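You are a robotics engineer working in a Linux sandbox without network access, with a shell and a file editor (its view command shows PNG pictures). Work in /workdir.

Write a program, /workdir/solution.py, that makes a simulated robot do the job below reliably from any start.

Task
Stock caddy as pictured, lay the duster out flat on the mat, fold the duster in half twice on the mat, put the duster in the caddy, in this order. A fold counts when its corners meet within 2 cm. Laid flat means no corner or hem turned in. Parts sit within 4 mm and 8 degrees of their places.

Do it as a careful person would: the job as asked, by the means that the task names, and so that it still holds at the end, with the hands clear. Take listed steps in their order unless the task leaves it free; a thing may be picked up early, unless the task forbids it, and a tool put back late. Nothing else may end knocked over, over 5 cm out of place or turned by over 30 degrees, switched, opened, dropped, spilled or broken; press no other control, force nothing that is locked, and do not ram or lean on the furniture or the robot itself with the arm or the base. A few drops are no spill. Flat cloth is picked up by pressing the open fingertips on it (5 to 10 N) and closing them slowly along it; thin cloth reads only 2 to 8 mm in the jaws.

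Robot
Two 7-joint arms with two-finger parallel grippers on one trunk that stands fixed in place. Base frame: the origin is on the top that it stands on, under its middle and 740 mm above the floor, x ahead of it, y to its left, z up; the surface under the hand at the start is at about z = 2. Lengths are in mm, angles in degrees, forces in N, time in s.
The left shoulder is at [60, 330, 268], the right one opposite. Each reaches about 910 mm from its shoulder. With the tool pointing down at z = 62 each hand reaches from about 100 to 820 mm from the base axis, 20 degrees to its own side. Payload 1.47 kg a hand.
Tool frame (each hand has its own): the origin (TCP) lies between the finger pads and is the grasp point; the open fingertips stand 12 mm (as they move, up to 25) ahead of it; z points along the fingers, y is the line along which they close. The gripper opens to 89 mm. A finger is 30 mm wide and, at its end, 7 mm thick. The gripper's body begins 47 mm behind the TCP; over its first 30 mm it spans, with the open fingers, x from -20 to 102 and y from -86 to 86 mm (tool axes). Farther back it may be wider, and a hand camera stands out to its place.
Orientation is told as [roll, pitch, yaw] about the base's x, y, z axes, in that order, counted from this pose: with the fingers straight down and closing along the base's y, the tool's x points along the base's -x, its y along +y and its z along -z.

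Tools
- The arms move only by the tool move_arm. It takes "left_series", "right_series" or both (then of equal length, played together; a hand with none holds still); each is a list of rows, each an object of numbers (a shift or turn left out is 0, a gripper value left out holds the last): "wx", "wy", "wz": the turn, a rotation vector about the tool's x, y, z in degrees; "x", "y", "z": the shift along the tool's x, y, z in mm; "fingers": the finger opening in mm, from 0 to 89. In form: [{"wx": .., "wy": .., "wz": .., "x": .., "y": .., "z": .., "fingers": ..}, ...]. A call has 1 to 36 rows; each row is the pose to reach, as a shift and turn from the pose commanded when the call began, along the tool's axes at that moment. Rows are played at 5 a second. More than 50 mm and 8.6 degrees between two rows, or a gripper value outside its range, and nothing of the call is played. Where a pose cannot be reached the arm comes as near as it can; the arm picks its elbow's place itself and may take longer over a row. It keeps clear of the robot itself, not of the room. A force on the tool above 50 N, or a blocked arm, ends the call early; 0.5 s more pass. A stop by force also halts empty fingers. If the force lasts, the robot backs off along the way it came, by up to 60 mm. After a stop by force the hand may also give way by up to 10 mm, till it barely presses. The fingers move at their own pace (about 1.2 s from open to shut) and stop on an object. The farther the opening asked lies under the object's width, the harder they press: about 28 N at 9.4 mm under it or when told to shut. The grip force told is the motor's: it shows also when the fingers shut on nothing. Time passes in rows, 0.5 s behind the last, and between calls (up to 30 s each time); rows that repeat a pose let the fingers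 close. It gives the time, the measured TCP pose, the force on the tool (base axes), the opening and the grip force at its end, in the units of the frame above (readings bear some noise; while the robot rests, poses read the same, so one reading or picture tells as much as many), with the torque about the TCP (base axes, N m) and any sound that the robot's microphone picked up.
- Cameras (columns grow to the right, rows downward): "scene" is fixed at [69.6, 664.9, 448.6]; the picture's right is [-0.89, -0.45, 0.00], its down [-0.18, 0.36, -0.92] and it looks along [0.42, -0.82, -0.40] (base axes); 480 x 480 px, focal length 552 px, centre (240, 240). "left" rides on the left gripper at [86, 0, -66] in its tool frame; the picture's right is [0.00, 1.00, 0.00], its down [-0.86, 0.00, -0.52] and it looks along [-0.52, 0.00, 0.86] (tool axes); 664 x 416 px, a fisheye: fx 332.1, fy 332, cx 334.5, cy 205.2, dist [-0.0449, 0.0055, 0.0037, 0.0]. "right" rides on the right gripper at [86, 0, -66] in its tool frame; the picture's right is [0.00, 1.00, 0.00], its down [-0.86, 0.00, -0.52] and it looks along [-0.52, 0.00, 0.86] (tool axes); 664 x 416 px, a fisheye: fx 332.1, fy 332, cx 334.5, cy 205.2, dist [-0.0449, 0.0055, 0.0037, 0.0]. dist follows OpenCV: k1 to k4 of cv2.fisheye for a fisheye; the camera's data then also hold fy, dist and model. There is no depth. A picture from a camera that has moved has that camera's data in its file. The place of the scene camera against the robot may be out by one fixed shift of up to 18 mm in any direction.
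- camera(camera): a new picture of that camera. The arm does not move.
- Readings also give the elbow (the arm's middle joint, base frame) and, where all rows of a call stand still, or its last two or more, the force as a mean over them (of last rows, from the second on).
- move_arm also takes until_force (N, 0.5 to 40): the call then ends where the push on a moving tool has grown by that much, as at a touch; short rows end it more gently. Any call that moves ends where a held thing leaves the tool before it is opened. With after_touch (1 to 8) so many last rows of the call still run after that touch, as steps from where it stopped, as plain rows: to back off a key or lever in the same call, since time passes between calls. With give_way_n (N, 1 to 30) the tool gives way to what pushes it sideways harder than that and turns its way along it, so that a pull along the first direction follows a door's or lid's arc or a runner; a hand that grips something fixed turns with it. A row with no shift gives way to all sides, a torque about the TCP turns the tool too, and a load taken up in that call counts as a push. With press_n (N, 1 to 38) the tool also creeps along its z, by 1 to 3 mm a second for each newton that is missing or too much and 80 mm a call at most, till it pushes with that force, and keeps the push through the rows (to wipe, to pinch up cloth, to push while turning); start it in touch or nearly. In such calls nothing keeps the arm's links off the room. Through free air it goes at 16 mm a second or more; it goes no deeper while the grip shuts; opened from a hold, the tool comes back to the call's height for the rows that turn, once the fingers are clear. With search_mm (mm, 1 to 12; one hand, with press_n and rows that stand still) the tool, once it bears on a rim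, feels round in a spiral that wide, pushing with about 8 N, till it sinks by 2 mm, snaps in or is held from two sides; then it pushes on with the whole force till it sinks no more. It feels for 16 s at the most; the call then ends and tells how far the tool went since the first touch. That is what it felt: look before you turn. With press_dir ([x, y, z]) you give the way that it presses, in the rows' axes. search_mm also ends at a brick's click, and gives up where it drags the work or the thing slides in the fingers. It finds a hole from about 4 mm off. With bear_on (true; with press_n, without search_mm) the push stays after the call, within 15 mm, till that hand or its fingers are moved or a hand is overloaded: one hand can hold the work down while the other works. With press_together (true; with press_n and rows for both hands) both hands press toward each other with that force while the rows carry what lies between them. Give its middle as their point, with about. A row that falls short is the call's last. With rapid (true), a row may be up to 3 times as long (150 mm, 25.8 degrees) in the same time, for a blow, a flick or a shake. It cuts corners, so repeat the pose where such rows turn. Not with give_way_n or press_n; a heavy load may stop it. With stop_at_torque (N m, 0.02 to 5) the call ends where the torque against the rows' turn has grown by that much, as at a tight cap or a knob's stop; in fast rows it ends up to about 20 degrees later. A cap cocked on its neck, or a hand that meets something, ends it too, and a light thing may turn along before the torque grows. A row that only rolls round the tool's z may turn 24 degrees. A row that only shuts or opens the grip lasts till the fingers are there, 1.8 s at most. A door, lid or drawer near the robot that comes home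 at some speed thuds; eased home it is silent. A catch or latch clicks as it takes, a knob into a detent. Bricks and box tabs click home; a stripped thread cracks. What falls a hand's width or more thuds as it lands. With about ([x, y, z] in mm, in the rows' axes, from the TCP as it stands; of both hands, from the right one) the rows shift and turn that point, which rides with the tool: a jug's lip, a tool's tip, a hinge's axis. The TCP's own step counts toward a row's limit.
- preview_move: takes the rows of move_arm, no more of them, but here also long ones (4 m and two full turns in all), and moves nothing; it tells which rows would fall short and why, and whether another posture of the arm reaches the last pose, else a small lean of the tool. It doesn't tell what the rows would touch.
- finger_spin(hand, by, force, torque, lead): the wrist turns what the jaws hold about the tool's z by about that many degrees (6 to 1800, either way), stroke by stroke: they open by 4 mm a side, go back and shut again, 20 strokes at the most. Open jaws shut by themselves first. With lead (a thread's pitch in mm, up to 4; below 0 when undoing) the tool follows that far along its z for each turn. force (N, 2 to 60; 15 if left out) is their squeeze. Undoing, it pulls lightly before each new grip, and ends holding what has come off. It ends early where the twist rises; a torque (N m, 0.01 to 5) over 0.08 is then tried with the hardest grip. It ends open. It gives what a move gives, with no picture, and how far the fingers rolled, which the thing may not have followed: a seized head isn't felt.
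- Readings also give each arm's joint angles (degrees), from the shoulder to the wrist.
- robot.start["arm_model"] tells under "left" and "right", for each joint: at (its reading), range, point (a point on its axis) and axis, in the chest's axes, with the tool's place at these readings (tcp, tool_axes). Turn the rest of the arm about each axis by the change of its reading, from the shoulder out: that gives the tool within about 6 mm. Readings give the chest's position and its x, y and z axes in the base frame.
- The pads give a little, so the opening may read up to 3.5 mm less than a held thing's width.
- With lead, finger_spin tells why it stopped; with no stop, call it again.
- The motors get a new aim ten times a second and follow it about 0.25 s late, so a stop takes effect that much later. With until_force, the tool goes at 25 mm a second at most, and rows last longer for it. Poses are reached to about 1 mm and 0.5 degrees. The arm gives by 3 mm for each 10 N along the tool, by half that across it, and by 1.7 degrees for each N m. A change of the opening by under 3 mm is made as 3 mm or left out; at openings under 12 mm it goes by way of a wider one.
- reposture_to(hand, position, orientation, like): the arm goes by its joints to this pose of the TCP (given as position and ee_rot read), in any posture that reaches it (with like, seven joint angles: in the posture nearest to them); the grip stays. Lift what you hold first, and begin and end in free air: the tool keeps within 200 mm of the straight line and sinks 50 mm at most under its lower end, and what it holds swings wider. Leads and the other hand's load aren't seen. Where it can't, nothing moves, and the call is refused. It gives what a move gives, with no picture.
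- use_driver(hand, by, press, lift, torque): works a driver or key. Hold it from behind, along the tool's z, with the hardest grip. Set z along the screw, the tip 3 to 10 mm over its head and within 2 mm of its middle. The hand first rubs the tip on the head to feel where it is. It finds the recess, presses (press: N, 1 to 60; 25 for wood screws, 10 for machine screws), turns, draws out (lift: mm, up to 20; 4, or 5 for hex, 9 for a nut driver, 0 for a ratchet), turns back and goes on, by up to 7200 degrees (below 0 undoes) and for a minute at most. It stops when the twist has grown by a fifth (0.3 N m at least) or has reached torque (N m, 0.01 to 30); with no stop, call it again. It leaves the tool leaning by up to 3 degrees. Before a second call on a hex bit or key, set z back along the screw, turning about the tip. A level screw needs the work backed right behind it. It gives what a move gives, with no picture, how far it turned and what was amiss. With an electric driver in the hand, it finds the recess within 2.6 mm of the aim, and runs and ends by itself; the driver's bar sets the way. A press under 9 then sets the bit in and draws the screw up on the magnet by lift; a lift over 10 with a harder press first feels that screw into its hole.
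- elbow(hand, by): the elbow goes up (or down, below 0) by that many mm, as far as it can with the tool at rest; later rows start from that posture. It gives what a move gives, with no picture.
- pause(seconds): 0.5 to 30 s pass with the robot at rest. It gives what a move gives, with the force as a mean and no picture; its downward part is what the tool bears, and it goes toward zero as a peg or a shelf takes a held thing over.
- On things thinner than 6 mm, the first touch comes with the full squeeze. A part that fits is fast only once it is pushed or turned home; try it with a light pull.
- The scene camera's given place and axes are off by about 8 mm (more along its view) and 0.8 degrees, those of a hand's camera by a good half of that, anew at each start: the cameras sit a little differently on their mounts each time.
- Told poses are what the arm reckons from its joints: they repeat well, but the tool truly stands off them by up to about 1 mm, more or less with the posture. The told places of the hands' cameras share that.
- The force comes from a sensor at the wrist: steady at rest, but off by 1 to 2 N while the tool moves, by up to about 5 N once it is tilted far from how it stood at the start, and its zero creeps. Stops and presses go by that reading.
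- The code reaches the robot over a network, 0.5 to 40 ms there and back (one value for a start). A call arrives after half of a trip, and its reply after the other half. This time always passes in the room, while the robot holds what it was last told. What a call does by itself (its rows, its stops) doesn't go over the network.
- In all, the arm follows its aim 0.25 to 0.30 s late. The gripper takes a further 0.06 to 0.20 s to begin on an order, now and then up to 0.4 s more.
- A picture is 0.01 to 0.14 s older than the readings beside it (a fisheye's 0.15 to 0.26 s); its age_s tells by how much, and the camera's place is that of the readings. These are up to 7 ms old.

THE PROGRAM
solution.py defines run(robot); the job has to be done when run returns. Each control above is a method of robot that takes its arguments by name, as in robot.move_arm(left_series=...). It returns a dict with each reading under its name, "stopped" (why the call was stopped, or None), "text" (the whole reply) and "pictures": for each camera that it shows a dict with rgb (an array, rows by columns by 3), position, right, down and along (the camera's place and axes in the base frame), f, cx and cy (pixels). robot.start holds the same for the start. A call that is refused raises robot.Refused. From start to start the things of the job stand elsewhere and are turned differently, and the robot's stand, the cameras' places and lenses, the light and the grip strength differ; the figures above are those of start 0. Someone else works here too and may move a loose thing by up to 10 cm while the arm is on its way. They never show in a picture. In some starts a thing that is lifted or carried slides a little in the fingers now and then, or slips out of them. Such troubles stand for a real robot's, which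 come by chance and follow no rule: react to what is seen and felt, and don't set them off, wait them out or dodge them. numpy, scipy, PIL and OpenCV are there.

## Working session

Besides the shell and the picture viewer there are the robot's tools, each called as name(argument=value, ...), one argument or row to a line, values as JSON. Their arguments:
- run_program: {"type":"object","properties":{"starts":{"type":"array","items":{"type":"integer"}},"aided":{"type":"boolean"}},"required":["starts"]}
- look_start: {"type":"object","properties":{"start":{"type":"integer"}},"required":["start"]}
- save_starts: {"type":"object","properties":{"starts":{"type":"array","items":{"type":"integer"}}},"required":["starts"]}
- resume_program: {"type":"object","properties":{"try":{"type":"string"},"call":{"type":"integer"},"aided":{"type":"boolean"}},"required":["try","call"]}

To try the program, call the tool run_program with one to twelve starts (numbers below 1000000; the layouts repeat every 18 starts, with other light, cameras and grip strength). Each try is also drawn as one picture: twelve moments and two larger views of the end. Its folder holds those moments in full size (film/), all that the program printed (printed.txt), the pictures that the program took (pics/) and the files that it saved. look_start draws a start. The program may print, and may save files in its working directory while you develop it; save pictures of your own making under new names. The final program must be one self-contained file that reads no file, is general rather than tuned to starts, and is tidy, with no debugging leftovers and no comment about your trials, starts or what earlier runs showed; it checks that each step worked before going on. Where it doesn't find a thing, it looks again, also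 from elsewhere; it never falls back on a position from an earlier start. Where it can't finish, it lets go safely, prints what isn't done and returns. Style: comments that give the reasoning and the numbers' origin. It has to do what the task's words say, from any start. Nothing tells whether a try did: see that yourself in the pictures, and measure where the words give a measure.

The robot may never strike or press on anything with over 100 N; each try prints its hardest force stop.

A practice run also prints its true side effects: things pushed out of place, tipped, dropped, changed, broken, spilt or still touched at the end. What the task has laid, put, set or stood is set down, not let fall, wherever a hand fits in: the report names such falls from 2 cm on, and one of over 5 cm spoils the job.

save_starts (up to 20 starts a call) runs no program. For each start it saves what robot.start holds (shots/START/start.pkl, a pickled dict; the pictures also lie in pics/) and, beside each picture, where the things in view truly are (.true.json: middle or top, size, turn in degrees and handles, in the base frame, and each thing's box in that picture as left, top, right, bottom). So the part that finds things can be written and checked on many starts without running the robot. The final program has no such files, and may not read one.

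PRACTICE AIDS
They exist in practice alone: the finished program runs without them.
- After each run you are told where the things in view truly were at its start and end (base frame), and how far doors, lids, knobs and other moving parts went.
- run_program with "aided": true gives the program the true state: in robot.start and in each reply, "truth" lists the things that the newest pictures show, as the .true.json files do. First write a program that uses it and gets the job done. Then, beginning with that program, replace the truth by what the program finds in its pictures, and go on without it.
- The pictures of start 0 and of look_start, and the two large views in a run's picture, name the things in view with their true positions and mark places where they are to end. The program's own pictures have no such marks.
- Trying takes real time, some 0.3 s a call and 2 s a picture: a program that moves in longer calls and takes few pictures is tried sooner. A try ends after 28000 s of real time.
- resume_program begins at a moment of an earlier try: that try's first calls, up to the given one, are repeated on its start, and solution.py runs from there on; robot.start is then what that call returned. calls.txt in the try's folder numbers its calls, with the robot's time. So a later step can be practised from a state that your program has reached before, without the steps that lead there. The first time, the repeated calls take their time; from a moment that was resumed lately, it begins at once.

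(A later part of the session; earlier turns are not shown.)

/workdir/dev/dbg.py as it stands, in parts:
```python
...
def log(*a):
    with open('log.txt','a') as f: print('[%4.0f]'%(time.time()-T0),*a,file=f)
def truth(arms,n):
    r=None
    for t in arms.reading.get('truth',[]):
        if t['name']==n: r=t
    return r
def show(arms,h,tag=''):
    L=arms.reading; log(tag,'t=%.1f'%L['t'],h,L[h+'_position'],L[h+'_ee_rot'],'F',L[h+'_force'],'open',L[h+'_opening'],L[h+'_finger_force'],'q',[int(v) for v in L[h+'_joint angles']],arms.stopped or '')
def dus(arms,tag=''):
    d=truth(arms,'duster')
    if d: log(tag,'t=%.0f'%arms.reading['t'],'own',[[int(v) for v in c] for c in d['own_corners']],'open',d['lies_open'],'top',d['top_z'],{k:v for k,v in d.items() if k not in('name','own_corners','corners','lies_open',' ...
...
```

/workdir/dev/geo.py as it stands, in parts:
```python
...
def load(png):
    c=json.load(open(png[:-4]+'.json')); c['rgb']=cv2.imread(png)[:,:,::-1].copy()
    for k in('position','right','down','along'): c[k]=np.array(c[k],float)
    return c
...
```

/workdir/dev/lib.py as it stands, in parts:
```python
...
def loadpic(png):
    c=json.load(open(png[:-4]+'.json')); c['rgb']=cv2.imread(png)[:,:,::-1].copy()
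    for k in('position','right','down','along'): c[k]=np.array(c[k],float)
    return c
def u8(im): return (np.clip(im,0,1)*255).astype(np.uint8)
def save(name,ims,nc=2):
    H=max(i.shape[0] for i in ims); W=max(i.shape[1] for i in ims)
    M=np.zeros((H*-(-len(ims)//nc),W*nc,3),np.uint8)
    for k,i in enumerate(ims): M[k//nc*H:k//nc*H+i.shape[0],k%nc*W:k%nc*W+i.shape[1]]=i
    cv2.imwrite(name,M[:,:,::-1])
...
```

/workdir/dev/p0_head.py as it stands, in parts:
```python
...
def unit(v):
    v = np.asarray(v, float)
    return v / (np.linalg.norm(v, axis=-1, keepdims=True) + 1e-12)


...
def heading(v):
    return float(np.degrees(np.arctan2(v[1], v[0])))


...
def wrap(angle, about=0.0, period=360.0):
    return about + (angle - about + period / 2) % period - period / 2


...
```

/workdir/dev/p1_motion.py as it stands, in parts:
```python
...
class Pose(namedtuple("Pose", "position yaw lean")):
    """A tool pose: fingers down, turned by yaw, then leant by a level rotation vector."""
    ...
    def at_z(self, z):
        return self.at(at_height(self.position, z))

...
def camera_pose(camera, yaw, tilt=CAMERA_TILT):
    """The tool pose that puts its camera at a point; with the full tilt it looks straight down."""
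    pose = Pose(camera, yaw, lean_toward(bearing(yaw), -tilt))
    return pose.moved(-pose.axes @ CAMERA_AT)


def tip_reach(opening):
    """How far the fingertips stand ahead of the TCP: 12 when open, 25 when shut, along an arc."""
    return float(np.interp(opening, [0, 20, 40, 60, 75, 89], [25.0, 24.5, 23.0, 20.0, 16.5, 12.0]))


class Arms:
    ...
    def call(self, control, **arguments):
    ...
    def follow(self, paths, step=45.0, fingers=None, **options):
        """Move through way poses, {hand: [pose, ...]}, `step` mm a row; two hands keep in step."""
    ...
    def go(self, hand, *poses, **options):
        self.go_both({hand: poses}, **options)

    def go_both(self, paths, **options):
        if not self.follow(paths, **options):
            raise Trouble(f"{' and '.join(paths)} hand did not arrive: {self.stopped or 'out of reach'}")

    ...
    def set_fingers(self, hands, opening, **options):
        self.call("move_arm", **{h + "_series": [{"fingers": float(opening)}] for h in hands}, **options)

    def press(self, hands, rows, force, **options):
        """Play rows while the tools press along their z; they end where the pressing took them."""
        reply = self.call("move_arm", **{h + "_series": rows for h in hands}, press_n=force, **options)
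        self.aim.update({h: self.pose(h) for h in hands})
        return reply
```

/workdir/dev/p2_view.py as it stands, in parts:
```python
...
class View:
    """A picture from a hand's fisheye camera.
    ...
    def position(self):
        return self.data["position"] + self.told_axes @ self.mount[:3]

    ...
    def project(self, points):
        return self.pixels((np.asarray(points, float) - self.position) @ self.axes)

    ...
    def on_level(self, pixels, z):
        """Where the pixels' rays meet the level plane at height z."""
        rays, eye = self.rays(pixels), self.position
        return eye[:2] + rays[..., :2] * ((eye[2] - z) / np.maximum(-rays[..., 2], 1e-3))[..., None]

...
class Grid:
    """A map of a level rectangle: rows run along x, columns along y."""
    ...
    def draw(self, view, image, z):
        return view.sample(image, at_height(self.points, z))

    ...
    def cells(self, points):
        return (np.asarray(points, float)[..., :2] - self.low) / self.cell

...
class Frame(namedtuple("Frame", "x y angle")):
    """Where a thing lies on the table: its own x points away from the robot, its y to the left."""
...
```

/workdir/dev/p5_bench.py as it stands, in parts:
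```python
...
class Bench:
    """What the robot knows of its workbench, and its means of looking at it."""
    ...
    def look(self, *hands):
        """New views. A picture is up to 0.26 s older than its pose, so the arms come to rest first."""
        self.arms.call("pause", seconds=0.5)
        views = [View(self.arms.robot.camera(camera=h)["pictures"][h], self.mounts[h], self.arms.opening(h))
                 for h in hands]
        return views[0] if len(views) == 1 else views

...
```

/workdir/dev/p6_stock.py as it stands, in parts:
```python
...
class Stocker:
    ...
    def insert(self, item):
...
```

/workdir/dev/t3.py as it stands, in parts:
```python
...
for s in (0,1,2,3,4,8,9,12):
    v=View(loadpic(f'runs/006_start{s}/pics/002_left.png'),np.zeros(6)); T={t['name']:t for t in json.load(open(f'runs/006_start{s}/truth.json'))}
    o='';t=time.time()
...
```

```bash
cd /workdir; cat dev/p4_items.py dev/p5_bench.py
```

```text
# ---------------------------------------------------------------------------------------------
# Finding the five items
# ---------------------------------------------------------------------------------------------

# Ranges of hue, saturation and value after white balance. The lower bounds of saturation lie
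# about halfway between a colour and what it is seen against, so that patches keep their size.
COLOURS = {
    "blue": ((198, 226), (0.49, 1.0), (0.2, 9.0)),
    "green": ((85, 150), (0.2, 1.0), (0.15, 9.0)),
    "red": ((345, 375), (0.42, 1.0), (0.15, 9.0)),
    "tan": ((27, 47), (0.24, 0.52), (0.35, 9.0)),
    "purple": ((242, 295), (0.22, 1.0), (0.15, 9.0)),
    "black": ((0, 360), (0.0, 0.3), (0.0, 0.33)),
}

# Each item is a solid of revolution: its parts from the foot up as (colour, outline), an outline
# being (height, radius) pairs measured in side views. The first coloured part is looked for first.
# The fingertips go down to `grip`: above the caddy's top when the item is home, and under 70 mm
# below the item's top, where the gripper's body begins.
Item = namedtuple("Item", "name hole width height grip parts")
ITEMS = (  # in the leaflet's order; being tallest first, none stands in the way of the gripper's body
    Item("screen spray", 0, 32.0, 116.0, 52.0, (
        (None, ((0, 16), (27, 16))), ("blue", ((27, 16), (74, 16))),
        (None, ((74, 16), (79, 16), (90, 9))), ("blue", ((90, 10), (116, 10))))),
    Item("swab tube", 1, 25.0, 90.0, 48.0, (
        ("green", ((0, 12), (76, 12))), (None, ((76, 12.5), (90, 12.5))))),
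    Item("air blower", 2, 42.0, 108.0, 33.0, (
        ("red", ((0, 15), (5, 19), (13, 21), (38, 21), (52, 17), (65, 8))),
        ("black", ((65, 6.5), (73, 6.5))), ("black", ((73, 3.6), (108, 2))))),
    Item("keyboard brush", 3, 22.0, 96.0, 33.0, (
        ("black", ((0, 11), (56, 11))), (None, ((56, 10.5), (68, 9.5))),
        ("tan", ((68, 9), (86, 12), (96, 8))))),
    Item("putty pot", 4, 28.0, 60.0, 32.0, (
        ("purple", ((0, 14), (47, 14))), ("black", ((47, 14.5), (60, 14.5))))),
)

Sighting = namedtuple("Sighting", "foot axis score")


class ItemFit:
    """Compares an item's model, drawn as a view would show it, with the view's colours."""

    ZOOM = 3  # the model is drawn finer than the picture, to be placed within a pixel

    def __init__(self, view, item):
        self.view, self.item = view, item
        self.colours = sorted({colour for colour, _ in item.parts if colour})
        self.masks = [cv2.GaussianBlur(view.colour(*COLOURS[c]).astype(np.float32), (0, 0), 0.7)
                      for c in self.colours]

    def outlines(self, foot, axis):
        """The parts' colours and outlines in the picture, the farthest part first."""
        across = unit(np.cross(axis, UP if abs(axis[2]) < 0.7 else [1.0, 0.0, 0.0]))
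        ring = np.array([bearing(a) for a in range(0, 360, 15)]) @ [across, np.cross(axis, across)]
        eye = (self.view.position - foot) @ axis
        parts = sorted(self.item.parts, key=lambda part: -abs(np.mean(part[1], 0)[0] - eye))
        return [(colour, self.view.project(np.vstack([foot + z * axis + r * ring for z, r in outline])))
                for colour, outline in parts]

    def window(self, foot, axis, margin):
        """Cut out the picture round a pose of the model; false if little of it is in view."""
        pixels = np.vstack([outline for _, outline in self.outlines(foot, axis)])
        margin = margin * self.view.data["f"] / dist(self.view.position, foot)
        self.low = np.maximum(pixels.min(0) - margin, 0).astype(int)
        high = np.minimum(pixels.max(0) + margin, self.view.val.shape[::-1]).astype(int)
        if (high - self.low).min() < 4:
            return False
        cut = np.s_[self.low[1]:high[1], self.low[0]:high[0]]
        self.known, *self.seen = (cv2.resize(image[cut].astype(np.float32), None, fx=self.ZOOM, fy=self.ZOOM)
                                  for image in (self.view.usable, *self.masks))
        return self.view.sees(foot + np.linspace(0, self.item.height, 8)[:, None] * axis).mean() > 0.6

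    def score(self, foot, axis):
        """The overlap of model and picture, as intersection over union, averaged over the colours."""
        drawn = np.zeros(self.known.shape, np.uint8)
        for colour, outline in self.outlines(foot, axis):
            corners = cv2.convexHull((((outline - self.low + 0.5) * self.ZOOM - 0.5) * 16).astype(np.int32))
            cv2.fillConvexPoly(drawn, corners, self.colours.index(colour) + 1 if colour else 0, shift=4)
        overlaps = []
        for k, seen in enumerate(self.seen):
            model = drawn == k + 1
            both = seen[model].sum()
            overlaps.append(both / (self.known[model].sum() + seen.sum() - both + 1.0))
        return float(np.mean(overlaps))

    def refine(self, pose_of, start, steps):
        """The best pose near `start`; pose_of turns the parameters into foot and axis."""
        best, steps = np.array(start, float), np.array(steps, float)
        for margin, scale in ((14.0, 1.0), (5.0, 0.25)):
            if not self.window(*pose_of(best), margin):
                return Sighting(*pose_of(best), 0.0)
            simplex = best + np.vstack([np.zeros(len(best)), np.diag(steps * scale)])
            fit = minimize(lambda p: -self.score(*pose_of(p)), best, method="Nelder-Mead",
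                           options={"initial_simplex": simplex, "xatol": 0.4 * scale, "fatol": 1.0, "maxfev": 70})
            best = fit.x
        return Sighting(*pose_of(best), -fit.fun)

    def key_patches(self):
        """The patches of the item's telling colour: their pixels, and the height of such a part."""
        colour = next(colour for colour, _ in self.item.parts if colour not in (None, "black"))
        heights = [z for c, outline in self.item.parts if c == colour for z, _ in outline]
        mask = cv2.dilate((self.masks[self.colours.index(colour)] > 0.5).astype(np.uint8), np.ones((3, 3)))
        for patch in patches(mask, 40)[:8]:
            yield np.argwhere(patch)[:, ::-1], np.mean(heights)


def find_standing(view, item, allowed, floor=lambda xy: 0.0):
    """Where the item stands in this view, among the places that `allowed` accepts; or None."""
    fit = ItemFit(view, item)
    guesses = []
    for pixels, height in fit.key_patches():
        for z in (height - 25, height, height + 25):
            foot = at_height(view.on_level(pixels.mean(0), z), 0.0)
            if allowed(foot) and fit.window(foot, UP, 14.0):
                guesses.append((fit.score(foot, UP), foot))
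    guesses.sort(key=lambda guess: -guess[0])
    found = [fit.refine(lambda p, z=floor(foot): (at_height(p, z), UP), foot[:2], (6, 6))
             for score, foot in guesses[:3] if score > 0.1]
    return max(found, key=lambda s: s.score, default=None)


# ---------------------------------------------------------------------------------------------
# The workbench: looking round, and keeping clear of what stands there
# ---------------------------------------------------------------------------------------------

# The leaflet stands behind the mat and the wall behind that; figures in the mat's frame, measured
# in pictures. The leaflet's width allows for its standing 60 mm to either side.
LEAFLET_FOOT, LEAFLET_LEAN, LEAFLET_TOP = 192.0, 0.5, 270.0
LEAFLET_SIDES = (-275.0, 220.0)
WALL = 390.0
MAST_RADIUS, ARM_RADIUS = 85.0, 100.0  # with the distance that the robot keeps from itself
NEAREST, FARTHEST = 185.0, 700.0       # the reach from an arm's base with the fingers down
TRAVEL_Z = 300.0                       # a TCP this high has the whole hand above the leaflet


def hand_points(pose, opening):
    """Points on the outside of a hand: fingers, linkage, body, camera and wrist."""
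    tip, half = tip_reach(opening), opening / 2
    slabs = [((-15, 0, 15), half, tip), ((-15, 0, 15), half + 8, tip), ((-15, 0, 15), half + 14, tip - 18),
             ((-18, 0, 18), half + 28, tip - 38), ((-20, 20), half + 42, -47), ((-42, 42), 55, -77),
             ((70, 102), 25, -47), ((115,), 25, -90), ((-45, 45), 35, -200)]
    local = np.array([[x, side * y, z] for xs, y, z in slabs for x in xs for side in (-1, 1)])
    return pose.position + local @ pose.axes.T


class Bench:
    """What the robot knows of its workbench, and its means of looking at it."""

    def __init__(self, robot):
        self.arms = Arms(robot)
        self.mounts = {h: np.zeros(6) for h in HANDS}
        self.mat = self.caddy = None

    def look(self, *hands):
        """New views. A picture is up to 0.26 s older than its pose, so the arms come to rest first."""
        self.arms.call("pause", seconds=0.5)
        views = [View(self.arms.robot.camera(camera=h)["pictures"][h], self.mounts[h], self.arms.opening(h))
                 for h in hands]
        return views[0] if len(views) == 1 else views

    def room(self, hand, points):
        """How far points are from the wall, the leaflet, the mast and the arms' columns."""
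        x, y = self.mat.local(points).T
        z = points[:, 2]
        leaflet = np.max([0.9 * (LEAFLET_FOOT + LEAFLET_LEAN * z - x), z - LEAFLET_TOP,
                          LEAFLET_SIDES[0] - y, y - LEAFLET_SIDES[1]], axis=0)
        columns = [np.linalg.norm(points[:, :2] - base, axis=1) - ARM_RADIUS for base in self.arms.base.values()]
        return float(np.min([WALL - x, leaflet, np.linalg.norm(points[:, :2], axis=1) - MAST_RADIUS, *columns]))

    def travel(self, hand, goal, height, **options):
        """Up to a height, across, and down to the goal."""
        now = self.arms.aim[hand]
        way = [now.at_z(max(height, now.position[2])), goal.at_z(max(height, goal.position[2])), goal]
        self.arms.go(hand, *way, **options)

    def parking(self, hand):
        """A pose out of the other hand's way."""
        side = 1 if hand == "left" else -1
        return Pose([340.0, 440.0 * side, TRAVEL_Z + 30], 150.0 * side)

    def park(self, hand):
        goal = self.parking(hand)
        if dist(self.arms.aim[hand].position, goal.position) > 10:
            self.travel(hand, goal._replace(yaw=self.arms.aim[hand].yaw) if self.arms.wrist(
                hand, goal.position, self.arms.aim[hand].yaw) < 140 else goal, 200.0)

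    def survey(self):
        """Find the mat and the caddy and calibrate both cameras; gives the left camera's views."""
        arms = self.arms
        arms.go_both({h: [arms.aim[h].at_z(max(arms.aim[h].position[2], TRAVEL_Z + 30))] for h in HANDS}, fingers=OPEN)
        mat = caddy = None
        for place, yaw in (((380, -310, 520), -90), ((380, -400, 500), -100), ((420, -220, 520), -120)):
            arms.go_both({"left": [camera_pose((400, 150, 480), 90)], "right": [camera_pose(place, yaw)]})
            left, right = ([view] for view in self.look(*HANDS))
            mat, caddy = mat or find_mat(right[0]), caddy or find_caddy(right[0])
            if mat and caddy:
                break
        else:
            raise Trouble("the mat and the caddy were not found")
        # Different yaws, heights and tilts separate the mount's six figures from one another.
        for yaw, tilt, height, aside in ((180, 20, 300, (60, 230)), (270, 8, 360, (20, 330)), (270, 25, 250, (0, 200))):
            holes = at_height(caddy.world((0, 0)), height - 30)
            over_holes = camera_pose(holes + at_height(bearing(-yaw) * (tilt - CAMERA_TILT) * 3, 0.0), -yaw, tilt)
            arms.go_both({"left": [camera_pose(at_height(mat.world(aside), height + 50), yaw, tilt)],
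                          "right": [over_holes]})
            for views, view in zip((left, right), self.look(*HANDS)):
                views.append(view)
        self.mat, self.caddy = calibrate(self.mounts["right"], mat, right, caddy, right[1:])
        calibrate(self.mounts["left"], self.mat, left, self.caddy)
        return left
```

```bash
cd /workdir; cat dev/p6_stock.py dev/dbg.py dev/e6.py dev/mk.sh dev/lib.py
```

```text
# ---------------------------------------------------------------------------------------------
# Stocking the caddy
# ---------------------------------------------------------------------------------------------

CARRY_Z = 135.0   # a carried item's foot passes 15 mm over the tallest item in the caddy
JAW_PLAY = 18.0   # the jaws come down this much wider than the item
GOOD_FIT = 0.42   # the overlap from which a sighting counts; true ones reach 0.5 to 0.9


class Stocker:
    """Brings each item to its hole. The right hand does it; the left passes on what is too far."""

    def __init__(self, bench, views):
        self.bench, self.arms = bench, bench.arms
        self.filled = set()
        self.seen = {}
        self.note(views)

    def floor(self, point):
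        return MAT_Z if (np.abs(self.bench.mat.local(point)) < MAT_SIZE / 2).all() else 0.0

    def open_table(self, point):
        """Whether a loose item can be there: not in the leaflet, which shows look-alikes, nor the caddy."""
        x, y = self.bench.mat.local(point)
        in_leaflet = x > LEAFLET_FOOT and LEAFLET_SIDES[0] < y < LEAFLET_SIDES[1] - 40
        in_caddy = dist(self.bench.caddy.local(point)[:1], 0) < 35 and abs(self.bench.caddy.local(point)[1]) < 115
        return x < WALL and not in_leaflet and not in_caddy and min(
            self.arms.radius(h, point) for h in HANDS) < FARTHEST + 100

    def loose(self):
        return [item for item in ITEMS if item.hole not in self.filled]

    def note(self, views):
        """Take the best sighting of each loose item in these views; gives the items seen."""
        fresh = {}
        for item in self.loose():
            found = [find_standing(view, item, self.open_table, self.floor) for view in views]
            best = max((s for s in found if s), key=lambda s: s.score, default=None)
            if best and best.score > GOOD_FIT:
                fresh[item] = best
        self.seen.update(fresh)
        return fresh

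    def search(self, item):
        """Look over the table from several sides until the item shows."""
        self.seen.pop(item, None)
        mat = self.bench.mat
        for hand, aside, yaw in (("right", (60, 60), -270), ("left", (60, 620), 270), ("left", (-20, 380), 20),
                                 ("left", (220, 400), 180), ("right", (60, -60), -180), ("right", (0, -200), -90)):
            self.bench.park("left" if hand == "right" else "right")
            self.bench.travel(hand, camera_pose(at_height(mat.world(aside), 400.0), yaw, 8.0), TRAVEL_Z, fingers=OPEN)
            if item in self.note([self.bench.look(hand)]):
                return
        raise Trouble(f"the {item.name} was not found")

    def grasp_pose(self, item, foot, yaw):
        return Pose(foot + UP * (item.grip + tip_reach(item.width)), yaw)

    def clearance(self, hand, item, pose):
        """The room that the open hand has at a grasp, from the furniture and the other items."""
        points = hand_points(pose, item.width + JAW_PLAY)
        room = self.bench.room(hand, points)
        for other in self.loose():
            if other != item and other in self.seen:
                aside = np.linalg.norm(points[:, :2] - self.seen[other].foot[:2], axis=1) - other.width / 2
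                room = min(room, np.maximum(aside, points[:, 2] - other.height).min())
        return room

    def plan_grasp(self, item, keep=None):
        """The hand and the pose that take the item with most room; `keep` is a (hand, yaw) to prefer."""
        foot = self.seen[item].foot
        options = []
        for hand in HANDS:
            radius = self.arms.radius(hand, foot)
            if not NEAREST < radius < FARTHEST + (15 if hand == "left" else -15):
                continue
            for yaw in [*range(-360, 360, 10), *([keep[1]] if keep else [])]:
                wrist = self.arms.wrist(hand, foot, yaw)
                if wrist < WRIST_RANGE and abs(yaw - self.arms.mid_yaw(hand, foot)) <= 180:
                    pose = self.grasp_pose(item, foot, yaw)
                    room = self.clearance(hand, item, pose)
                    # More than 15 mm of room is of no use; then the right hand, which saves passing
                    # the item on, and a yaw near the one at the caddy decide.
                    merit = min(room, 15.0) + 8 * (hand == "right") + 5 * ((hand, yaw) == keep)
                    options.append((merit - abs(abs(yaw) - 240) / 100 - max(wrist - 140, 0) / 5, room, hand, pose))
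        _, room, hand, pose = max(options, key=lambda option: option[0], default=(0, -99, None, None))
        if room < -3:
            raise Trouble(f"no hand can get at the {item.name}")
        return hand, pose

    def pick(self, item):
        """Take the item, looking once more from just above it; gives the hand that holds it."""
        arms, keep = self.arms, None
        for _ in range(6):
            if item not in self.seen:
                self.search(item)
            hand, grasp = self.plan_grasp(item, keep)
            if keep != (hand, grasp.yaw) or dist(grasp.position[:2], arms.aim[hand].position[:2]) > 8:
                keep = hand, grasp.yaw
                self.bench.park("left" if hand == "right" else "right")
                hover = grasp.at_z(max(i.height for i in self.loose()) + 40)
                self.bench.travel(hand, hover, self.transit_height(hand, hover), fingers=OPEN)
                if item not in self.note([self.bench.look(hand)]):
                    del self.seen[item]
                log('hover',item.name,hand,round(grasp.yaw),'room %.0f'%self.clearance(hand,item,grasp),self.seen.get(item),(truth(arms,item.name) or {}).get('centre'))  #DBG
                continue
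            arms.go(hand, grasp.at_z(arms.aim[hand].position[2]), fingers=item.width + JAW_PLAY)
            arms.go(hand, grasp, step=20.0)
            show(arms,hand,'down')  #DBG
            arms.set_fingers([hand], item.width - 12)
            show(arms,hand,'shut')  #DBG
            del self.seen[item]
            if abs(arms.opening(hand) - item.width) < 8:
                return hand
            arms.set_fingers([hand], item.width + JAW_PLAY)
            arms.go(hand, grasp.moved(UP * CARRY_Z))
            keep = None
        raise Trouble(f"the {item.name} could not be taken")

    def transit_height(self, hand, goal, least=160.0):
        """The lowest height from which the hand's way to a goal passes the leaflet."""
        now, goal = self.arms.aim[hand], self.arms.unwound(hand, goal)
        for height in np.arange(least, TRAVEL_Z + 30, 20.0):
            way = [now.toward(goal, share).at_z(height) for share in np.linspace(0, 1, 15)]
            room = [self.bench.room(hand, hand_points(pose, OPEN)) for pose in way]
            if min(room) >= min(20.0, room[0], room[-1]):
                return height
        return TRAVEL_Z + 30

    def carry(self, hand, item, goal):
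        """Lift the item and bring it over a goal, a grasp pose."""
        above = goal.at_z(self.grasp_pose(item, UP * CARRY_Z, 0).position[2])
        self.bench.travel(hand, above, self.transit_height(hand, above, above.position[2]), step=35.0)
        if abs(self.arms.opening(hand) - item.width) > 9:
            raise Trouble(f"the {item.name} slipped out")

    def let_go(self, hand, item):
        self.arms.set_fingers([hand], item.width + JAW_PLAY)
        self.arms.go(hand, self.arms.aim[hand].at_z(item.height + 60))

    def pass_on(self, item):
        """The left hand stands the item on the mat, where both hands have room."""
        foot = at_height(self.bench.mat.world((50, 110)), MAT_Z)
        yaw = wrap(self.arms.aim["left"].yaw, self.arms.mid_yaw("left", foot))
        goal = self.grasp_pose(item, foot, np.clip(yaw, -20, 280))
        if self.bench.room("left", hand_points(goal, OPEN)) < 20:
            goal = goal._replace(yaw=90.0 if yaw < 180 else 270.0)
        self.carry("left", item, goal)
        self.arms.go("left", goal.moved(UP * 15))
        self.arms.follow({"left": [goal.moved(UP * -8)]}, step=5.0, until_force=3.0)
        show(self.arms,'left','stood')  #DBG
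        self.let_go("left", item)
        self.seen[item] = Sighting(foot, UP, 1.0)

    def check_caddy(self, view):
        """Correct the caddy's place by the rims of its empty holes; false if they are not there."""
        caddy = self.bench.caddy
        for reach in (4.0, 2.0):
            rims = hole_rims(view, caddy, reach, self.filled)
            if len(rims[1]) < 14:
                return False
            fit = least_squares(lambda p: softened(off_hole_rims(view, rims, Frame(*p, caddy.angle)), 0.3), caddy[:2])
            caddy = Frame(*fit.x, caddy.angle)
        log('caddy',np.array(caddy)-self.bench.caddy,len(rims[1]),np.median(np.abs(fit.fun)))  #DBG
        if np.median(np.abs(fit.fun)) > 0.4:
            return False
        self.bench.caddy = caddy
        return True

    def seat_pose(self, item):
        """The jaws close across the row of holes, and the camera is on the side of the empty ones."""
        caddy = self.bench.caddy
        return self.grasp_pose(item, at_height(hole_places(caddy)[item.hole], CADDY_FLOOR), caddy.angle + 90)

    def insert(self, item):
        arms = self.arms
        self.carry("right", item, self.seat_pose(item))
        view = self.bench.look("right")
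        self.check_caddy(view)
        seat = self.seat_pose(item)
        depth = CADDY_TOP - CADDY_FLOOR
        arms.go("right", seat.moved(UP * (depth + 10)), step=30.0)
        show(arms,'right','over %s'%seat.position.round(1))  #DBG
        arms.follow({"right": [seat.moved(UP * -6)]}, step=5.0, until_force=4.0)
        show(arms,'right','touch')  #DBG
        if arms.pose("right").position[2] > seat.position[2] + 3:
            reply = arms.press(["right"], [{"z": 0.0}] * 3, 8.0, search_mm=4.0)
            log([l for l in reply['text'].split('\n') if not l.startswith(('left','right_','chest','t:'))])  #DBG
            show(arms,'right','searched')  #DBG
        self.let_go("right", item)
        log('END',truth(arms,item.name))  #DBG

    def stock(self):
        for item in ITEMS:
            while self.pick(item) == "left":
                self.pass_on(item)
            self.insert(item)
            self.filled.add(item.hole)


import json, time, pickle
T0=time.time()
def log(*a):
    with open('log.txt','a') as f: print('[%4.0f]'%(time.time()-T0),*a,file=f)
def truth(arms,n):
    r=None
    for t in arms.reading.get('truth',[]):
        if t['name']==n: r=t
    return r
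def show(arms,h,tag=''):
    L=arms.reading; log(tag,'t=%.1f'%L['t'],h,L[h+'_position'],L[h+'_ee_rot'],'F',L[h+'_force'],'open',L[h+'_opening'],L[h+'_finger_force'],'q',[int(v) for v in L[h+'_joint angles']],arms.stopped or '')
def dus(arms,tag=''):
    d=truth(arms,'duster')
    if d: log(tag,'t=%.0f'%arms.reading['t'],'own',[[int(v) for v in c] for c in d['own_corners']],'open',d['lies_open'],'top',d['top_z'],{k:v for k,v in d.items() if k not in('name','own_corners','corners','lies_open','top_z','box','centre')} or '')
np.set_printoptions(precision=2,suppress=True,linewidth=250,legacy='1.25')
def run(robot):
    b=Bench(robot)
    views=b.survey(); log('t',b.arms.reading['t'],b.mounts,b.mat,b.caddy)
    s=Stocker(b,views)
    for it,v in s.seen.items(): log(it.name,(v.foot[:2]-truth(b.arms,it.name)['centre'][:2]).round(1),round(v.score,2))
    s.stock()
    pickle.dump((b.mounts,tuple(b.mat),tuple(b.caddy)),open('state.pkl','wb'))
#!/bin/sh
# development build: all parts, the logging helpers and a driver
cd /workdir; cat dev/p[0-9]_*.py dev/dbg.py "$@" > solution.py; python3 -m py_compile solution.py && date
import glob,json,sys,os
_d=os.path.dirname(os.path.abspath(__file__))
for _f in sorted(glob.glob(_d+'/p[0-9]_*.py')): exec(compile(open(_f).read(),_f,'exec'))
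def loadpic(png):
    c=json.load(open(png[:-4]+'.json')); c['rgb']=cv2.imread(png)[:,:,::-1].copy()
    for k in('position','right','down','along'): c[k]=np.array(c[k],float)
    return c
def u8(im): return (np.clip(im,0,1)*255).astype(np.uint8)
def save(name,ims,nc=2):
    H=max(i.shape[0] for i in ims); W=max(i.shape[1] for i in ims)
    M=np.zeros((H*-(-len(ims)//nc),W*nc,3),np.uint8)
    for k,i in enumerate(ims): M[k//nc*H:k//nc*H+i.shape[0],k%nc*W:k%nc*W+i.shape[1]]=i
    cv2.imwrite(name,M[:,:,::-1])
np.set_printoptions(precision=2,suppress=True,linewidth=200)
def log(*a): print(*a)
```

```bash
cd /workdir; cat dev/e5.py | head -80; ls runs/008_start0; tail -5 runs/008_start0/calls.txt; python3 - <<'E'
import json
for s in (0,1,9):
    import glob
    for f in glob.glob(f'shots/{s}/pics/*left.true.json')+glob.glob(f'shots/{s}/pics/*scene.true.json'):
        t=json.load(open(f))
        t=t if isinstance(t,list) else t.get('things',t)
        for x in t:
            if x['name']=='duster': print(s,f,x)
E
```

```text
def run(robot):
    a=Arms(robot); cam=lambda c: a.call('camera',camera=c)
    show(a,'right')
    # side views of the items
    a.go('left',Pose([400,400,330],90))
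    a.go('right',Pose([330,-130,200],-180)); show(a,'right')
    for c,yaw in (([380,-110,120],-270+20),([320,0,120],-270-30)):
        pass
    H=np.array([414,-475.])
    for yaw,tilt,z in((-90,31,280),(-180,31,280),(-270,31,280),(-270,12,240)):
        p=camera_pose([H[0]-(10 if yaw==-180 else 0),H[1],z],yaw,tilt); a.go('right',p); show(a,'right',str(p.position)); cam('right')
    for k in range(3):
        p=Pose([414,-475+40*k,150],-270); a.go('right',p); show(a,'right','go'); a.go('right',p); show(a,'right','again'); a.go('right',p); show(a,'right','again')
    cam('right')
    a.go('right',Pose([380,-250,330],-270))
    for name in('screen spray','swab tube','air blower','keyboard brush','putty pot'):
        c=np.array(truth(a,name)['centre'])
        yaw=150 if c[0]<600 else 40
        a.go('left',Pose([c[0],c[1],160],yaw)); show(a,'left',name); cam('left')
    a.go('left',Pose([400,400,330],90))
    a.go('right',Pose([380,-150,250],-270))
    p=camera_pose([380,-110,130],-270-20,-35); a.go('right',p.at_z(200),p); show(a,'right'); cam('right')
calls.txt
film
film.png
log.txt
pics
printed.txt
solution.py
state.pkl
130 229.0 s camera
131 230.4 s move_arm
132 232.8 s move_arm
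133 234.0 s move_arm
134 234.9 s move_arm
0 shots/0/pics/000_left.true.json {'name': 'duster', 'centre': [184.0, 205.0, 17.0], 'corners': [[96.0, 129.0, 1.0], [189.0, 121.0, 2.0], [280.0, 258.0, 1.0], [108.0, 250.0, 17.0]], 'top_z': 50.0, 'own_corners': [[280.0, 258.0, 1.0], [250.0, 203.0, 29.0], [96.0, 129.0, 1.0], [108.0, 250.0, 17.0]], 'lies_open': 0.25, 'box': [208, -153, 426, -11]}
0 shots/0/pics/000_scene.true.json {'name': 'duster', 'centre': [184.0, 205.0, 17.0], 'corners': [[96.0, 129.0, 1.0], [189.0, 121.0, 2.0], [280.0, 258.0, 1.0], [108.0, 250.0, 17.0]], 'top_z': 50.0, 'own_corners': [[280.0, 258.0, 1.0], [250.0, 203.0, 29.0], [96.0, 129.0, 1.0], [108.0, 250.0, 17.0]], 'lies_open': 0.25, 'box': [239, 376, 398, 477]}
1 shots/1/pics/000_left.true.json {'name': 'duster', 'centre': [224.0, 112.0, 17.0], 'corners': [[126.0, 81.0, 1.0], [279.0, 57.0, 5.0], [334.0, 115.0, 9.0], [194.0, 207.0, 10.0]], 'top_z': 52.0, 'own_corners': [[336.0, 105.0, 1.0], [279.0, 57.0, 5.0], [128.0, 122.0, 2.0], [194.0, 207.0, 10.0]], 'lies_open': 0.27, 'box': [282, -106, 459, 65]}
1 shots/1/pics/000_scene.true.json {'name': 'duster', 'centre': [224.0, 112.0, 17.0], 'corners': [[126.0, 81.0, 1.0], [279.0, 57.0, 5.0], [334.0, 115.0, 9.0], [194.0, 207.0, 10.0]], 'top_z': 52.0, 'own_corners': [[336.0, 105.0, 1.0], [279.0, 57.0, 5.0], [128.0, 122.0, 2.0], [194.0, 207.0, 10.0]], 'lies_open': 0.27, 'box': [120, 155, 203, 193]}
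9 shots/9/pics/000_left.true.json {'name': 'duster', 'centre': [98.0, 125.0, 17.0], 'corners': [[10.0, 177.0, 1.0], [48.0, 42.0, 1.0], [172.0, 107.0, 19.0], [173.0, 190.0, 9.0]], 'top_z': 57.0, 'own_corners': [[162.0, 186.0, 1.0], [172.0, 107.0, 19.0], [18.0, 69.0, 2.0], [10.0, 177.0, 1.0]], 'lies_open': 0.25, 'box': [366, -155, 435, -140]}
9 shots/9/pics/000_scene.true.json {'name': 'duster', 'centre': [98.0, 125.0, 17.0], 'corners': [[10.0, 177.0, 1.0], [48.0, 42.0, 1.0], [172.0, 107.0, 19.0], [173.0, 190.0, 9.0]], 'top_z': 57.0, 'own_corners': [[162.0, 186.0, 1.0], [172.0, 107.0, 19.0], [18.0, 69.0, 2.0], [10.0, 177.0, 1.0]], 'lies_open': 0.25, 'box': [131, 337, 204, 408]}
```

View /workdir/runs/008_start0/film.png

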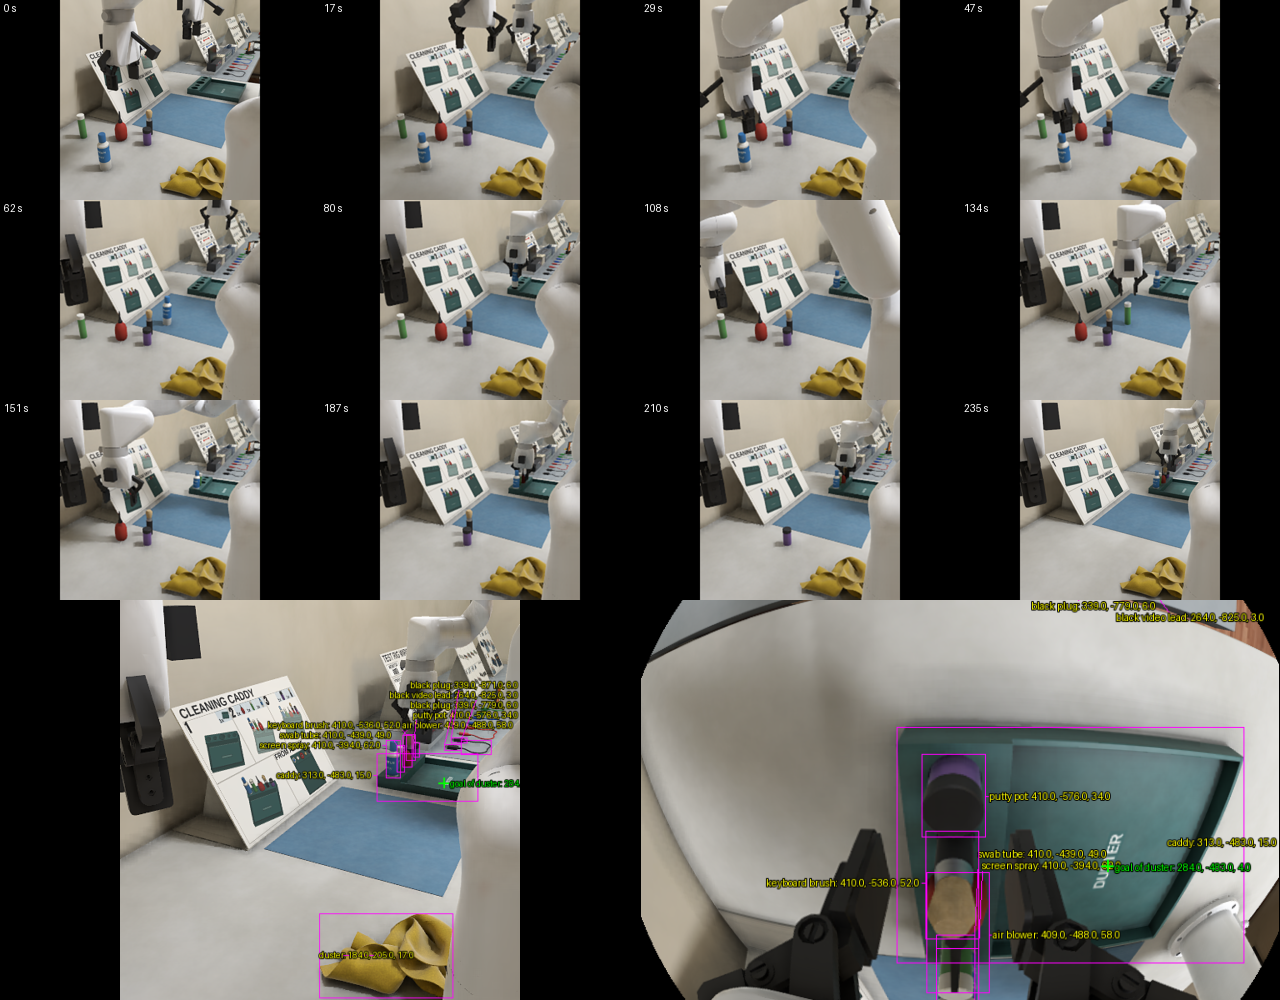

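```bash
cd /workdir; ls runs/006_start0/pics runs/006_start1/pics; cat dev/e4.py; cat dev/e3.py; ls v
```

```text
runs/006_start0/pics:
000_left.json
000_left.png
000_right.json
000_right.png
000_scene.json
000_scene.png
002_left.json
002_left.png
003_right.json
003_right.png
005_left.json
005_left.png

runs/006_start1/pics:
000_left.json
000_left.png
000_right.json
000_right.png
000_scene.json
000_scene.png
002_left.json
002_left.png
003_right.json
003_right.png
005_left.json
005_left.png
def run(robot):
    b=Bot(robot)
    d=b.duster(); c=np.array(d['centre']); m=np.array(b.truth('mat')['top'])
    b.go(left=b.look('left',[400,130,480],70),right=b.look('right',[380,-400,450],-70)); b.show('left'); b.show('right')
    b.cam('left'); b.cam('right')
    b.go(left=b.look('left',[c[0]+20,c[1],280],90)); b.show('left'); b.cam('left')
    json.dump(b.last['truth'],open('truth.json','w'))
def run(robot):
    b=Bot(robot)
    d=b.duster(); c=np.array(d['centre']); m=np.array(b.truth('mat')['top'])
    b.go(left=([380,330,330],[0,0,90]))
    b.go(right=([c[0]+15,c[1],200],[0,0,-30],60)); b.show('right'); b.dus()
    b.go(right=([c[0]+15,c[1],50],None,60))
    b.pinch2(['right'],[45,30,15,0,0]); b.dus()
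    b.go(right=([c[0]+15,c[1],200],None),step=25); b.show('right'); b.dus()
    b.go(right=([m[0]-20,m[1]+60,420],[0,0,-90]),step=30); b.show('right'); b.dus()
    b.go(left=([m[0]-20,m[1]+400,330],[-40,0,0]) if 0 else ([m[0]+20,m[1]+380,300],R2rpy(Rot.from_euler('z',90,degrees=True).as_matrix()@rpy2R([0,0,0])))); b.cam('left'); b.cam('scene'); b.dus()
a.png
b.png
sc.png
st0a.png
st0b.png
st1a.png
st1b.png
st2a.png
st2b.png
```

```bash
cd /workdir; python3 - <<'E'
import sys; sys.path.insert(0,'dev')
from lib import *
ims=[]
for s in (0,1,2,3,4,8,9,12):
    v=View(loadpic(f'runs/006_start{s}/pics/005_left.png'),np.zeros(6))
    t=[x for x in json.load(open(f'runs/006_start{s}/truth.json')) if x['name']=='duster'][0]
    c=np.array(t['centre'])
    g=Grid(c[:2]-150,c[:2]+150,0.8)
    im=u8(g.draw(v,v.rgb,10)).copy()
    for k,p in enumerate(t['own_corners']):
        q=g.cells(v.on_level(v.project(np.array(p)),10))
        cv2.circle(im,(int(q[1]),int(q[0])),4,(255,0,0),1); cv2.putText(im,f'{k}:{int(p[2])}',(int(q[1])+5,int(q[0])),0,0.45,(0,0,255),1)
    ims.append(im)
save('v/a.png',ims,4)
E
```

```text
Traceback (most recent call last):
  File "<stdin>", line 5, in <module>
  File "/workdir/dev/lib.py", line 5, in loadpic
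    c=json.load(open(png[:-4]+'.json')); c['rgb']=cv2.imread(png)[:,:,::-1].copy()
                ~~~~^^^^^^^^^^^^^^^^^^
FileNotFoundError: [Errno 2] No such file or directory: 'runs/006_start3/pics/005_left.json'
```

```bash
cd /workdir; ls runs/006_start*/pics/005_left.png; python3 - <<'E'
import sys; sys.path.insert(0,'dev')
from lib import *
ims=[]
for s in (0,1,2,3,4,8,9,12):
    if not os.path.exists(f'runs/006_start{s}/pics/005_left.png'): continue
    v=View(loadpic(f'runs/006_start{s}/pics/005_left.png'),np.zeros(6))
    t=[x for x in json.load(open(f'runs/006_start{s}/truth.json')) if x['name']=='duster'][0]
    c=np.array(t['centre'])
    g=Grid(c[:2]-150,c[:2]+150,0.8)
    im=u8(g.draw(v,v.rgb,10)).copy()
    for k,p in enumerate(t['own_corners']):
        q=g.cells(v.on_level(v.project(np.array(p)),10))
        cv2.circle(im,(int(q[1]),int(q[0])),4,(255,0,0),1); cv2.putText(im,f'{k}:{int(p[2])}',(int(q[1])+5,int(q[0])),0,0.45,(0,0,255),1)
    ims.append(im)
save('v/a.png',ims,4)
E
```

```text
runs/006_start0/pics/005_left.png
runs/006_start1/pics/005_left.png
runs/006_start12/pics/005_left.png
runs/006_start2/pics/005_left.png
runs/006_start4/pics/005_left.png
```

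View /workdir/v/a.png

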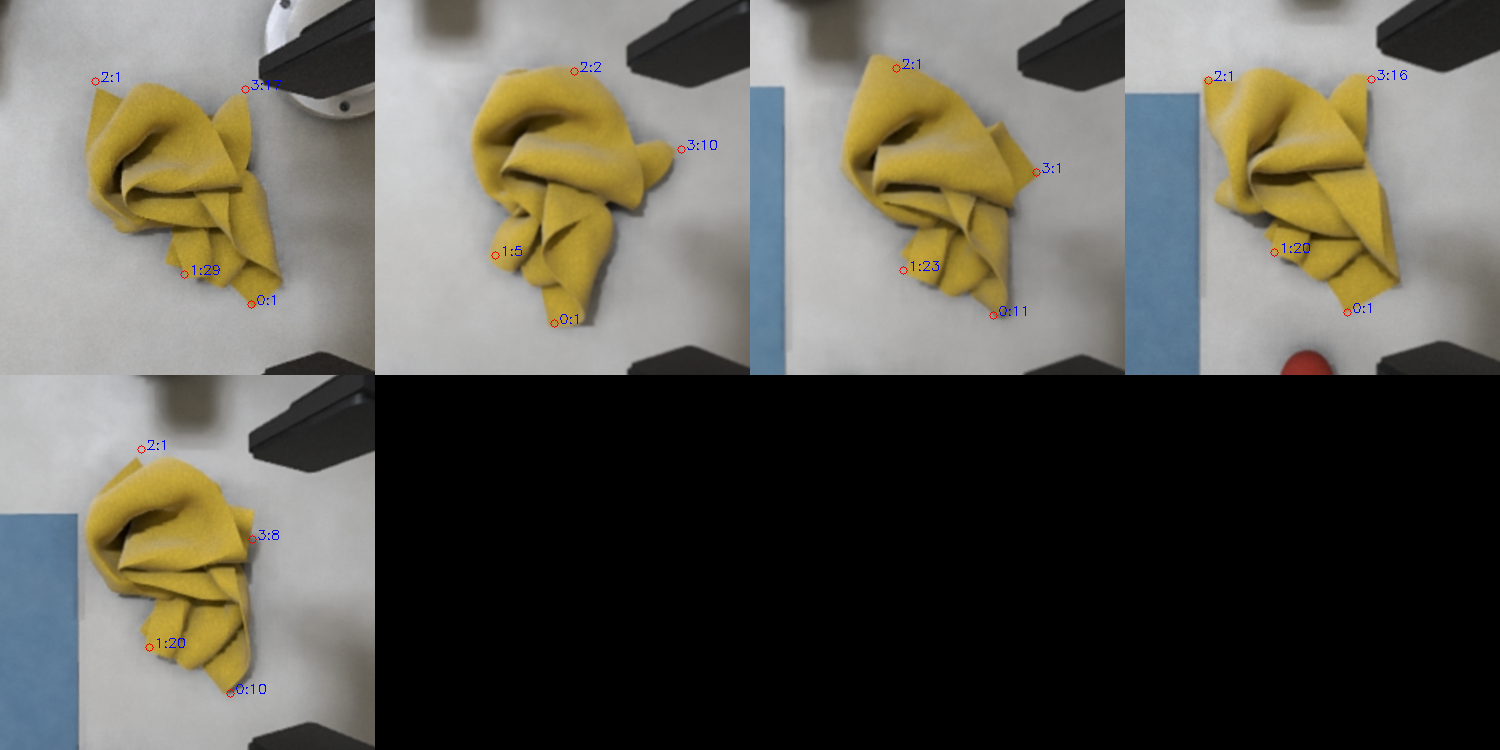

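```bash
cd /workdir; cat >> dev/dbg.py <<'E'
def resumed(robot,mounts=None,mat=None,caddy=None):
    if 'arm_model' not in robot.start:
        robot.start['arm_model']={'left':{'point':[[60,330,0]]},'right':{'point':[[60,-330,0]]}}
    b=Bench(robot)
    b.mounts['left'][:]=[4.2,-1.46,1.71,-.18,.27,.17]; b.mounts['right'][:]=[7.41,3.21,3.9,-.55,-.43,.15]
    b.mat=Frame(347,-150,0); b.caddy=Frame(410,-484,0)
    return b
def own(arms): return np.array(truth(arms,'duster')['own_corners'])
def xpinch(a,hands,poses,opening,force=7,rows=None,above=40):
    a.go_both({h:[p.at_z(tip_reach(opening)+p.position[2]+above)] for h,p in zip(hands,poses)},fingers=opening)
    a.go_both({h:[p.at_z(tip_reach(opening)+p.position[2]+6)] for h,p in zip(hands,poses)})
    a.follow({h:[p.at_z(tip_reach(opening)-4)] for h,p in zip(hands,poses)},step=5,until_force=3.0)
    for h in hands: show(a,h,'touch')
    a.press(hands,[{'fingers':float(f)} for f in (rows or [opening,opening*.75,opening*.5,opening*.25,0,0])],force)
    for h in hands: show(a,h,'pinched')
    dus(a)
E
cat > dev/c1.py <<'E'
def run(robot):
    b=resumed(robot); a=b.arms; cam=lambda c: a.call('camera',camera=c)
    a.go('right',a.aim['right'].at_z(330),Pose([380,-300,330],-200))
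    o=own(a); c=np.array(truth(a,'duster')['centre'])
    d=unit(c[:2]-o[0,:2]); p=o[0,:2]+d*32
    yaw=wrap(heading(d)+90,180,180); log(p,yaw)
    a.go('left',Pose([*p,200],yaw))
    xpinch(a,['left'],[Pose([*p,30],yaw)],50)
    a.go('left',Pose([*p,200],yaw),step=30); show(a,'left'); dus(a)
    a.go('left',Pose([400,200,500],180),step=30); show(a,'left'); dus(a)
    a.call('pause',seconds=1.0); dus(a); cam('scene')
    a.go('right',camera_pose([380,-180,300],-270,-45)); show(a,'right'); b.look('right'); dus(a)
    a.go('right',Pose([380,-350,330],-270))
    a.go('left',Pose([400,350,440],180),step=30); dus(a)
    a.go('left',Pose([400,-50,40],180),step=25); dus(a); cam('scene')
    a.set_fingers(['left'],50); a.go('left',a.aim['left'].at_z(200),camera_pose([400,130,450],90),fingers=89); b.look('left'); dus(a)
E
dev/mk.sh dev/c1.py
```

```text
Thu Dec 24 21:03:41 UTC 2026
```

resume_program(
  try="008_start0",
  call=134,
  aided=true,
)

```text
start 0: the program ran to its end; ended at 280 s after 21 calls; force stops 0; side effects: none; picture: runs/009_start0/film.png
truly, at the start (base frame, mm): screen spray middle [449.0, 274.0, 58.0], turned 85.0 degrees; swab tube middle [626.0, 182.0, 45.0], turned -84.0 degrees; air blower middle [498.0, 130.0, 54.0], turned -149.0 degrees; keyboard brush middle [426.0, 58.0, 48.0], turned -137.0 degrees; putty pot middle [402.0, 115.0, 30.0], turned 148.0 degrees; duster middle [184.0, 205.0, 17.0], its own corners [[280.0, 258.0, 1.0], [250.0, 203.0, 29.0], [96.0, 129.0, 1.0], [108.0, 250.0, 17.0]], 25% lying open; mat top [347.0, -150.0, 2.0], turned -90.0 degrees; caddy top [288.0, -475.0, 4.0], turned -90.0 degrees; leaflet middle [643.0, -158.0, 133.0], turned -89.0 degrees
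truly, at the end (base frame, mm): screen spray middle [410.0, -394.0, 62.0], turned 60.0 degrees; swab tube middle [410.0, -439.0, 49.0], turned -114.0 degrees; air blower middle [409.0, -488.0, 58.0], turned -157.0 degrees; keyboard brush middle [410.0, -536.0, 52.0], turned -167.0 degrees; putty pot middle [410.0, -576.0, 34.0], turned 118.0 degrees; duster middle [373.0, 51.0, 8.0], its own corners [[445.0, -20.0, 19.0], [467.0, -28.0, 2.0], [382.0, 229.0, 1.0], [420.0, 70.0, 2.0]], 48% lying open; mat top [347.0, -150.0, 2.0], turned -90.0 degrees; caddy top [284.0, -483.0, 4.0], turned -90.0 degrees; caddy middle [313.0, -483.0, 15.0], turned -90.0 degrees; leaflet middle [643.0, -158.0, 133.0], turned -89.0 degrees
```

```bash
cd /workdir; cat runs/009_start0/log.txt; ls runs/009_start0/pics; cat dev/mont.py
```

```text
[ 285] [251.99 242.53] 118.9023570362018
[ 299] touch t=246.8 left [251.9, 242.8, 27.7] [0.1, -0.1, 118.9] F [0.6, 0.5, 1.7] open 50.4 0.5 q [27, -24, -5, 180, -5, 24, -33] stopped in row 9 (left hand): the force on the tool changed by as much as was asked; the commanded pose now lies on the row's line, as far along as the tool got
[ 335] pinched t=254.5 left [253.4, 242.3, 29.3] [0.0, 0.3, 118.7] F [0.3, 0.9, 6.8] open 2.7 7.6 q [27, -25, -5, 180, -5, 24, -34] 
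[ 335]  t=254 own [[289, 251, 1], [265, 210, 19], [113, 129, 1], [129, 265, 16]] open 0.24 top 44.0 
[ 345]  t=256.3 left [250.8, 242.6, 197.3] [-0.2, 0.0, 118.8] F [0.1, -0.1, 0.4] open 2.1 5.8 q [28, -57, -3, 164, -2, 72, -33] 
[ 345]  t=256 own [[263, 228, 148], [311, 196, 83], [167, 144, 2], [184, 332, 25]] open 0.23 top 190.0 
[ 358]  t=259.2 left [400.6, 199.1, 497.1] [-0.1, 0.0, 179.9] F [0.4, 0.3, -0.3] open 2.1 5.6 q [12, -12, 7, 84, 1, 107, 19] 
[ 358]  t=259 own [[421, 203, 451], [425, 248, 372], [408, 196, 181], [438, 153, 305]] open 0.11 top 490.0 
[ 362]  t=261 own [[421, 204, 451], [424, 250, 372], [398, 204, 180], [436, 161, 302]] open 0.11 top 490.0 
[ 372]  t=263.5 right [382.1, -73.5, 315.6] [0.0, -45.1, 89.7] F [0.1, 0.0, 0.4] open 46.0 0.1 q [-9, -29, 23, 138, 59, 71, 79] 
[ 376]  t=264 own [[421, 204, 451], [424, 251, 373], [397, 203, 180], [437, 163, 302]] open 0.1 top 490.0 
[ 388]  t=268 own [[419, 355, 392], [423, 402, 315], [395, 384, 124], [430, 327, 239]] open 0.1 top 431.0 
[ 409]  t=273 own [[423, -37, 7], [467, -28, 2], [382, 228, 1], [420, 70, 2]] open 0.47 top 42.0 
[ 423]  t=280 own [[445, -20, 19], [467, -28, 2], [382, 229, 1], [420, 70, 2]] open 0.48 top 40.0 
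174_scene.json
174_scene.png
177_right.json
177_right.png
181_scene.json
181_scene.png
185_left.json
185_left.png
import sys,cv2,numpy as np
out=sys.argv[1]; nc=int(sys.argv[2]); sc=float(sys.argv[3]); fs=sys.argv[4:]
ims=[]
for f in fs:
    im=cv2.imread(f); im=cv2.resize(im,None,fx=sc,fy=sc,interpolation=cv2.INTER_AREA if sc<1 else cv2.INTER_CUBIC)
    cv2.putText(im,f.split('/')[-1][:-4],(3,14),0,.5,(0,0,255),1); ims.append(im)
H=max(i.shape[0] for i in ims); W=max(i.shape[1] for i in ims)
nr=-(-len(ims)//nc); M=np.zeros((H*nr,W*nc,3),np.uint8)
for k,i in enumerate(ims): M[k//nc*H:k//nc*H+i.shape[0],k%nc*W:k%nc*W+i.shape[1]]=i
cv2.imwrite(out,M)
```

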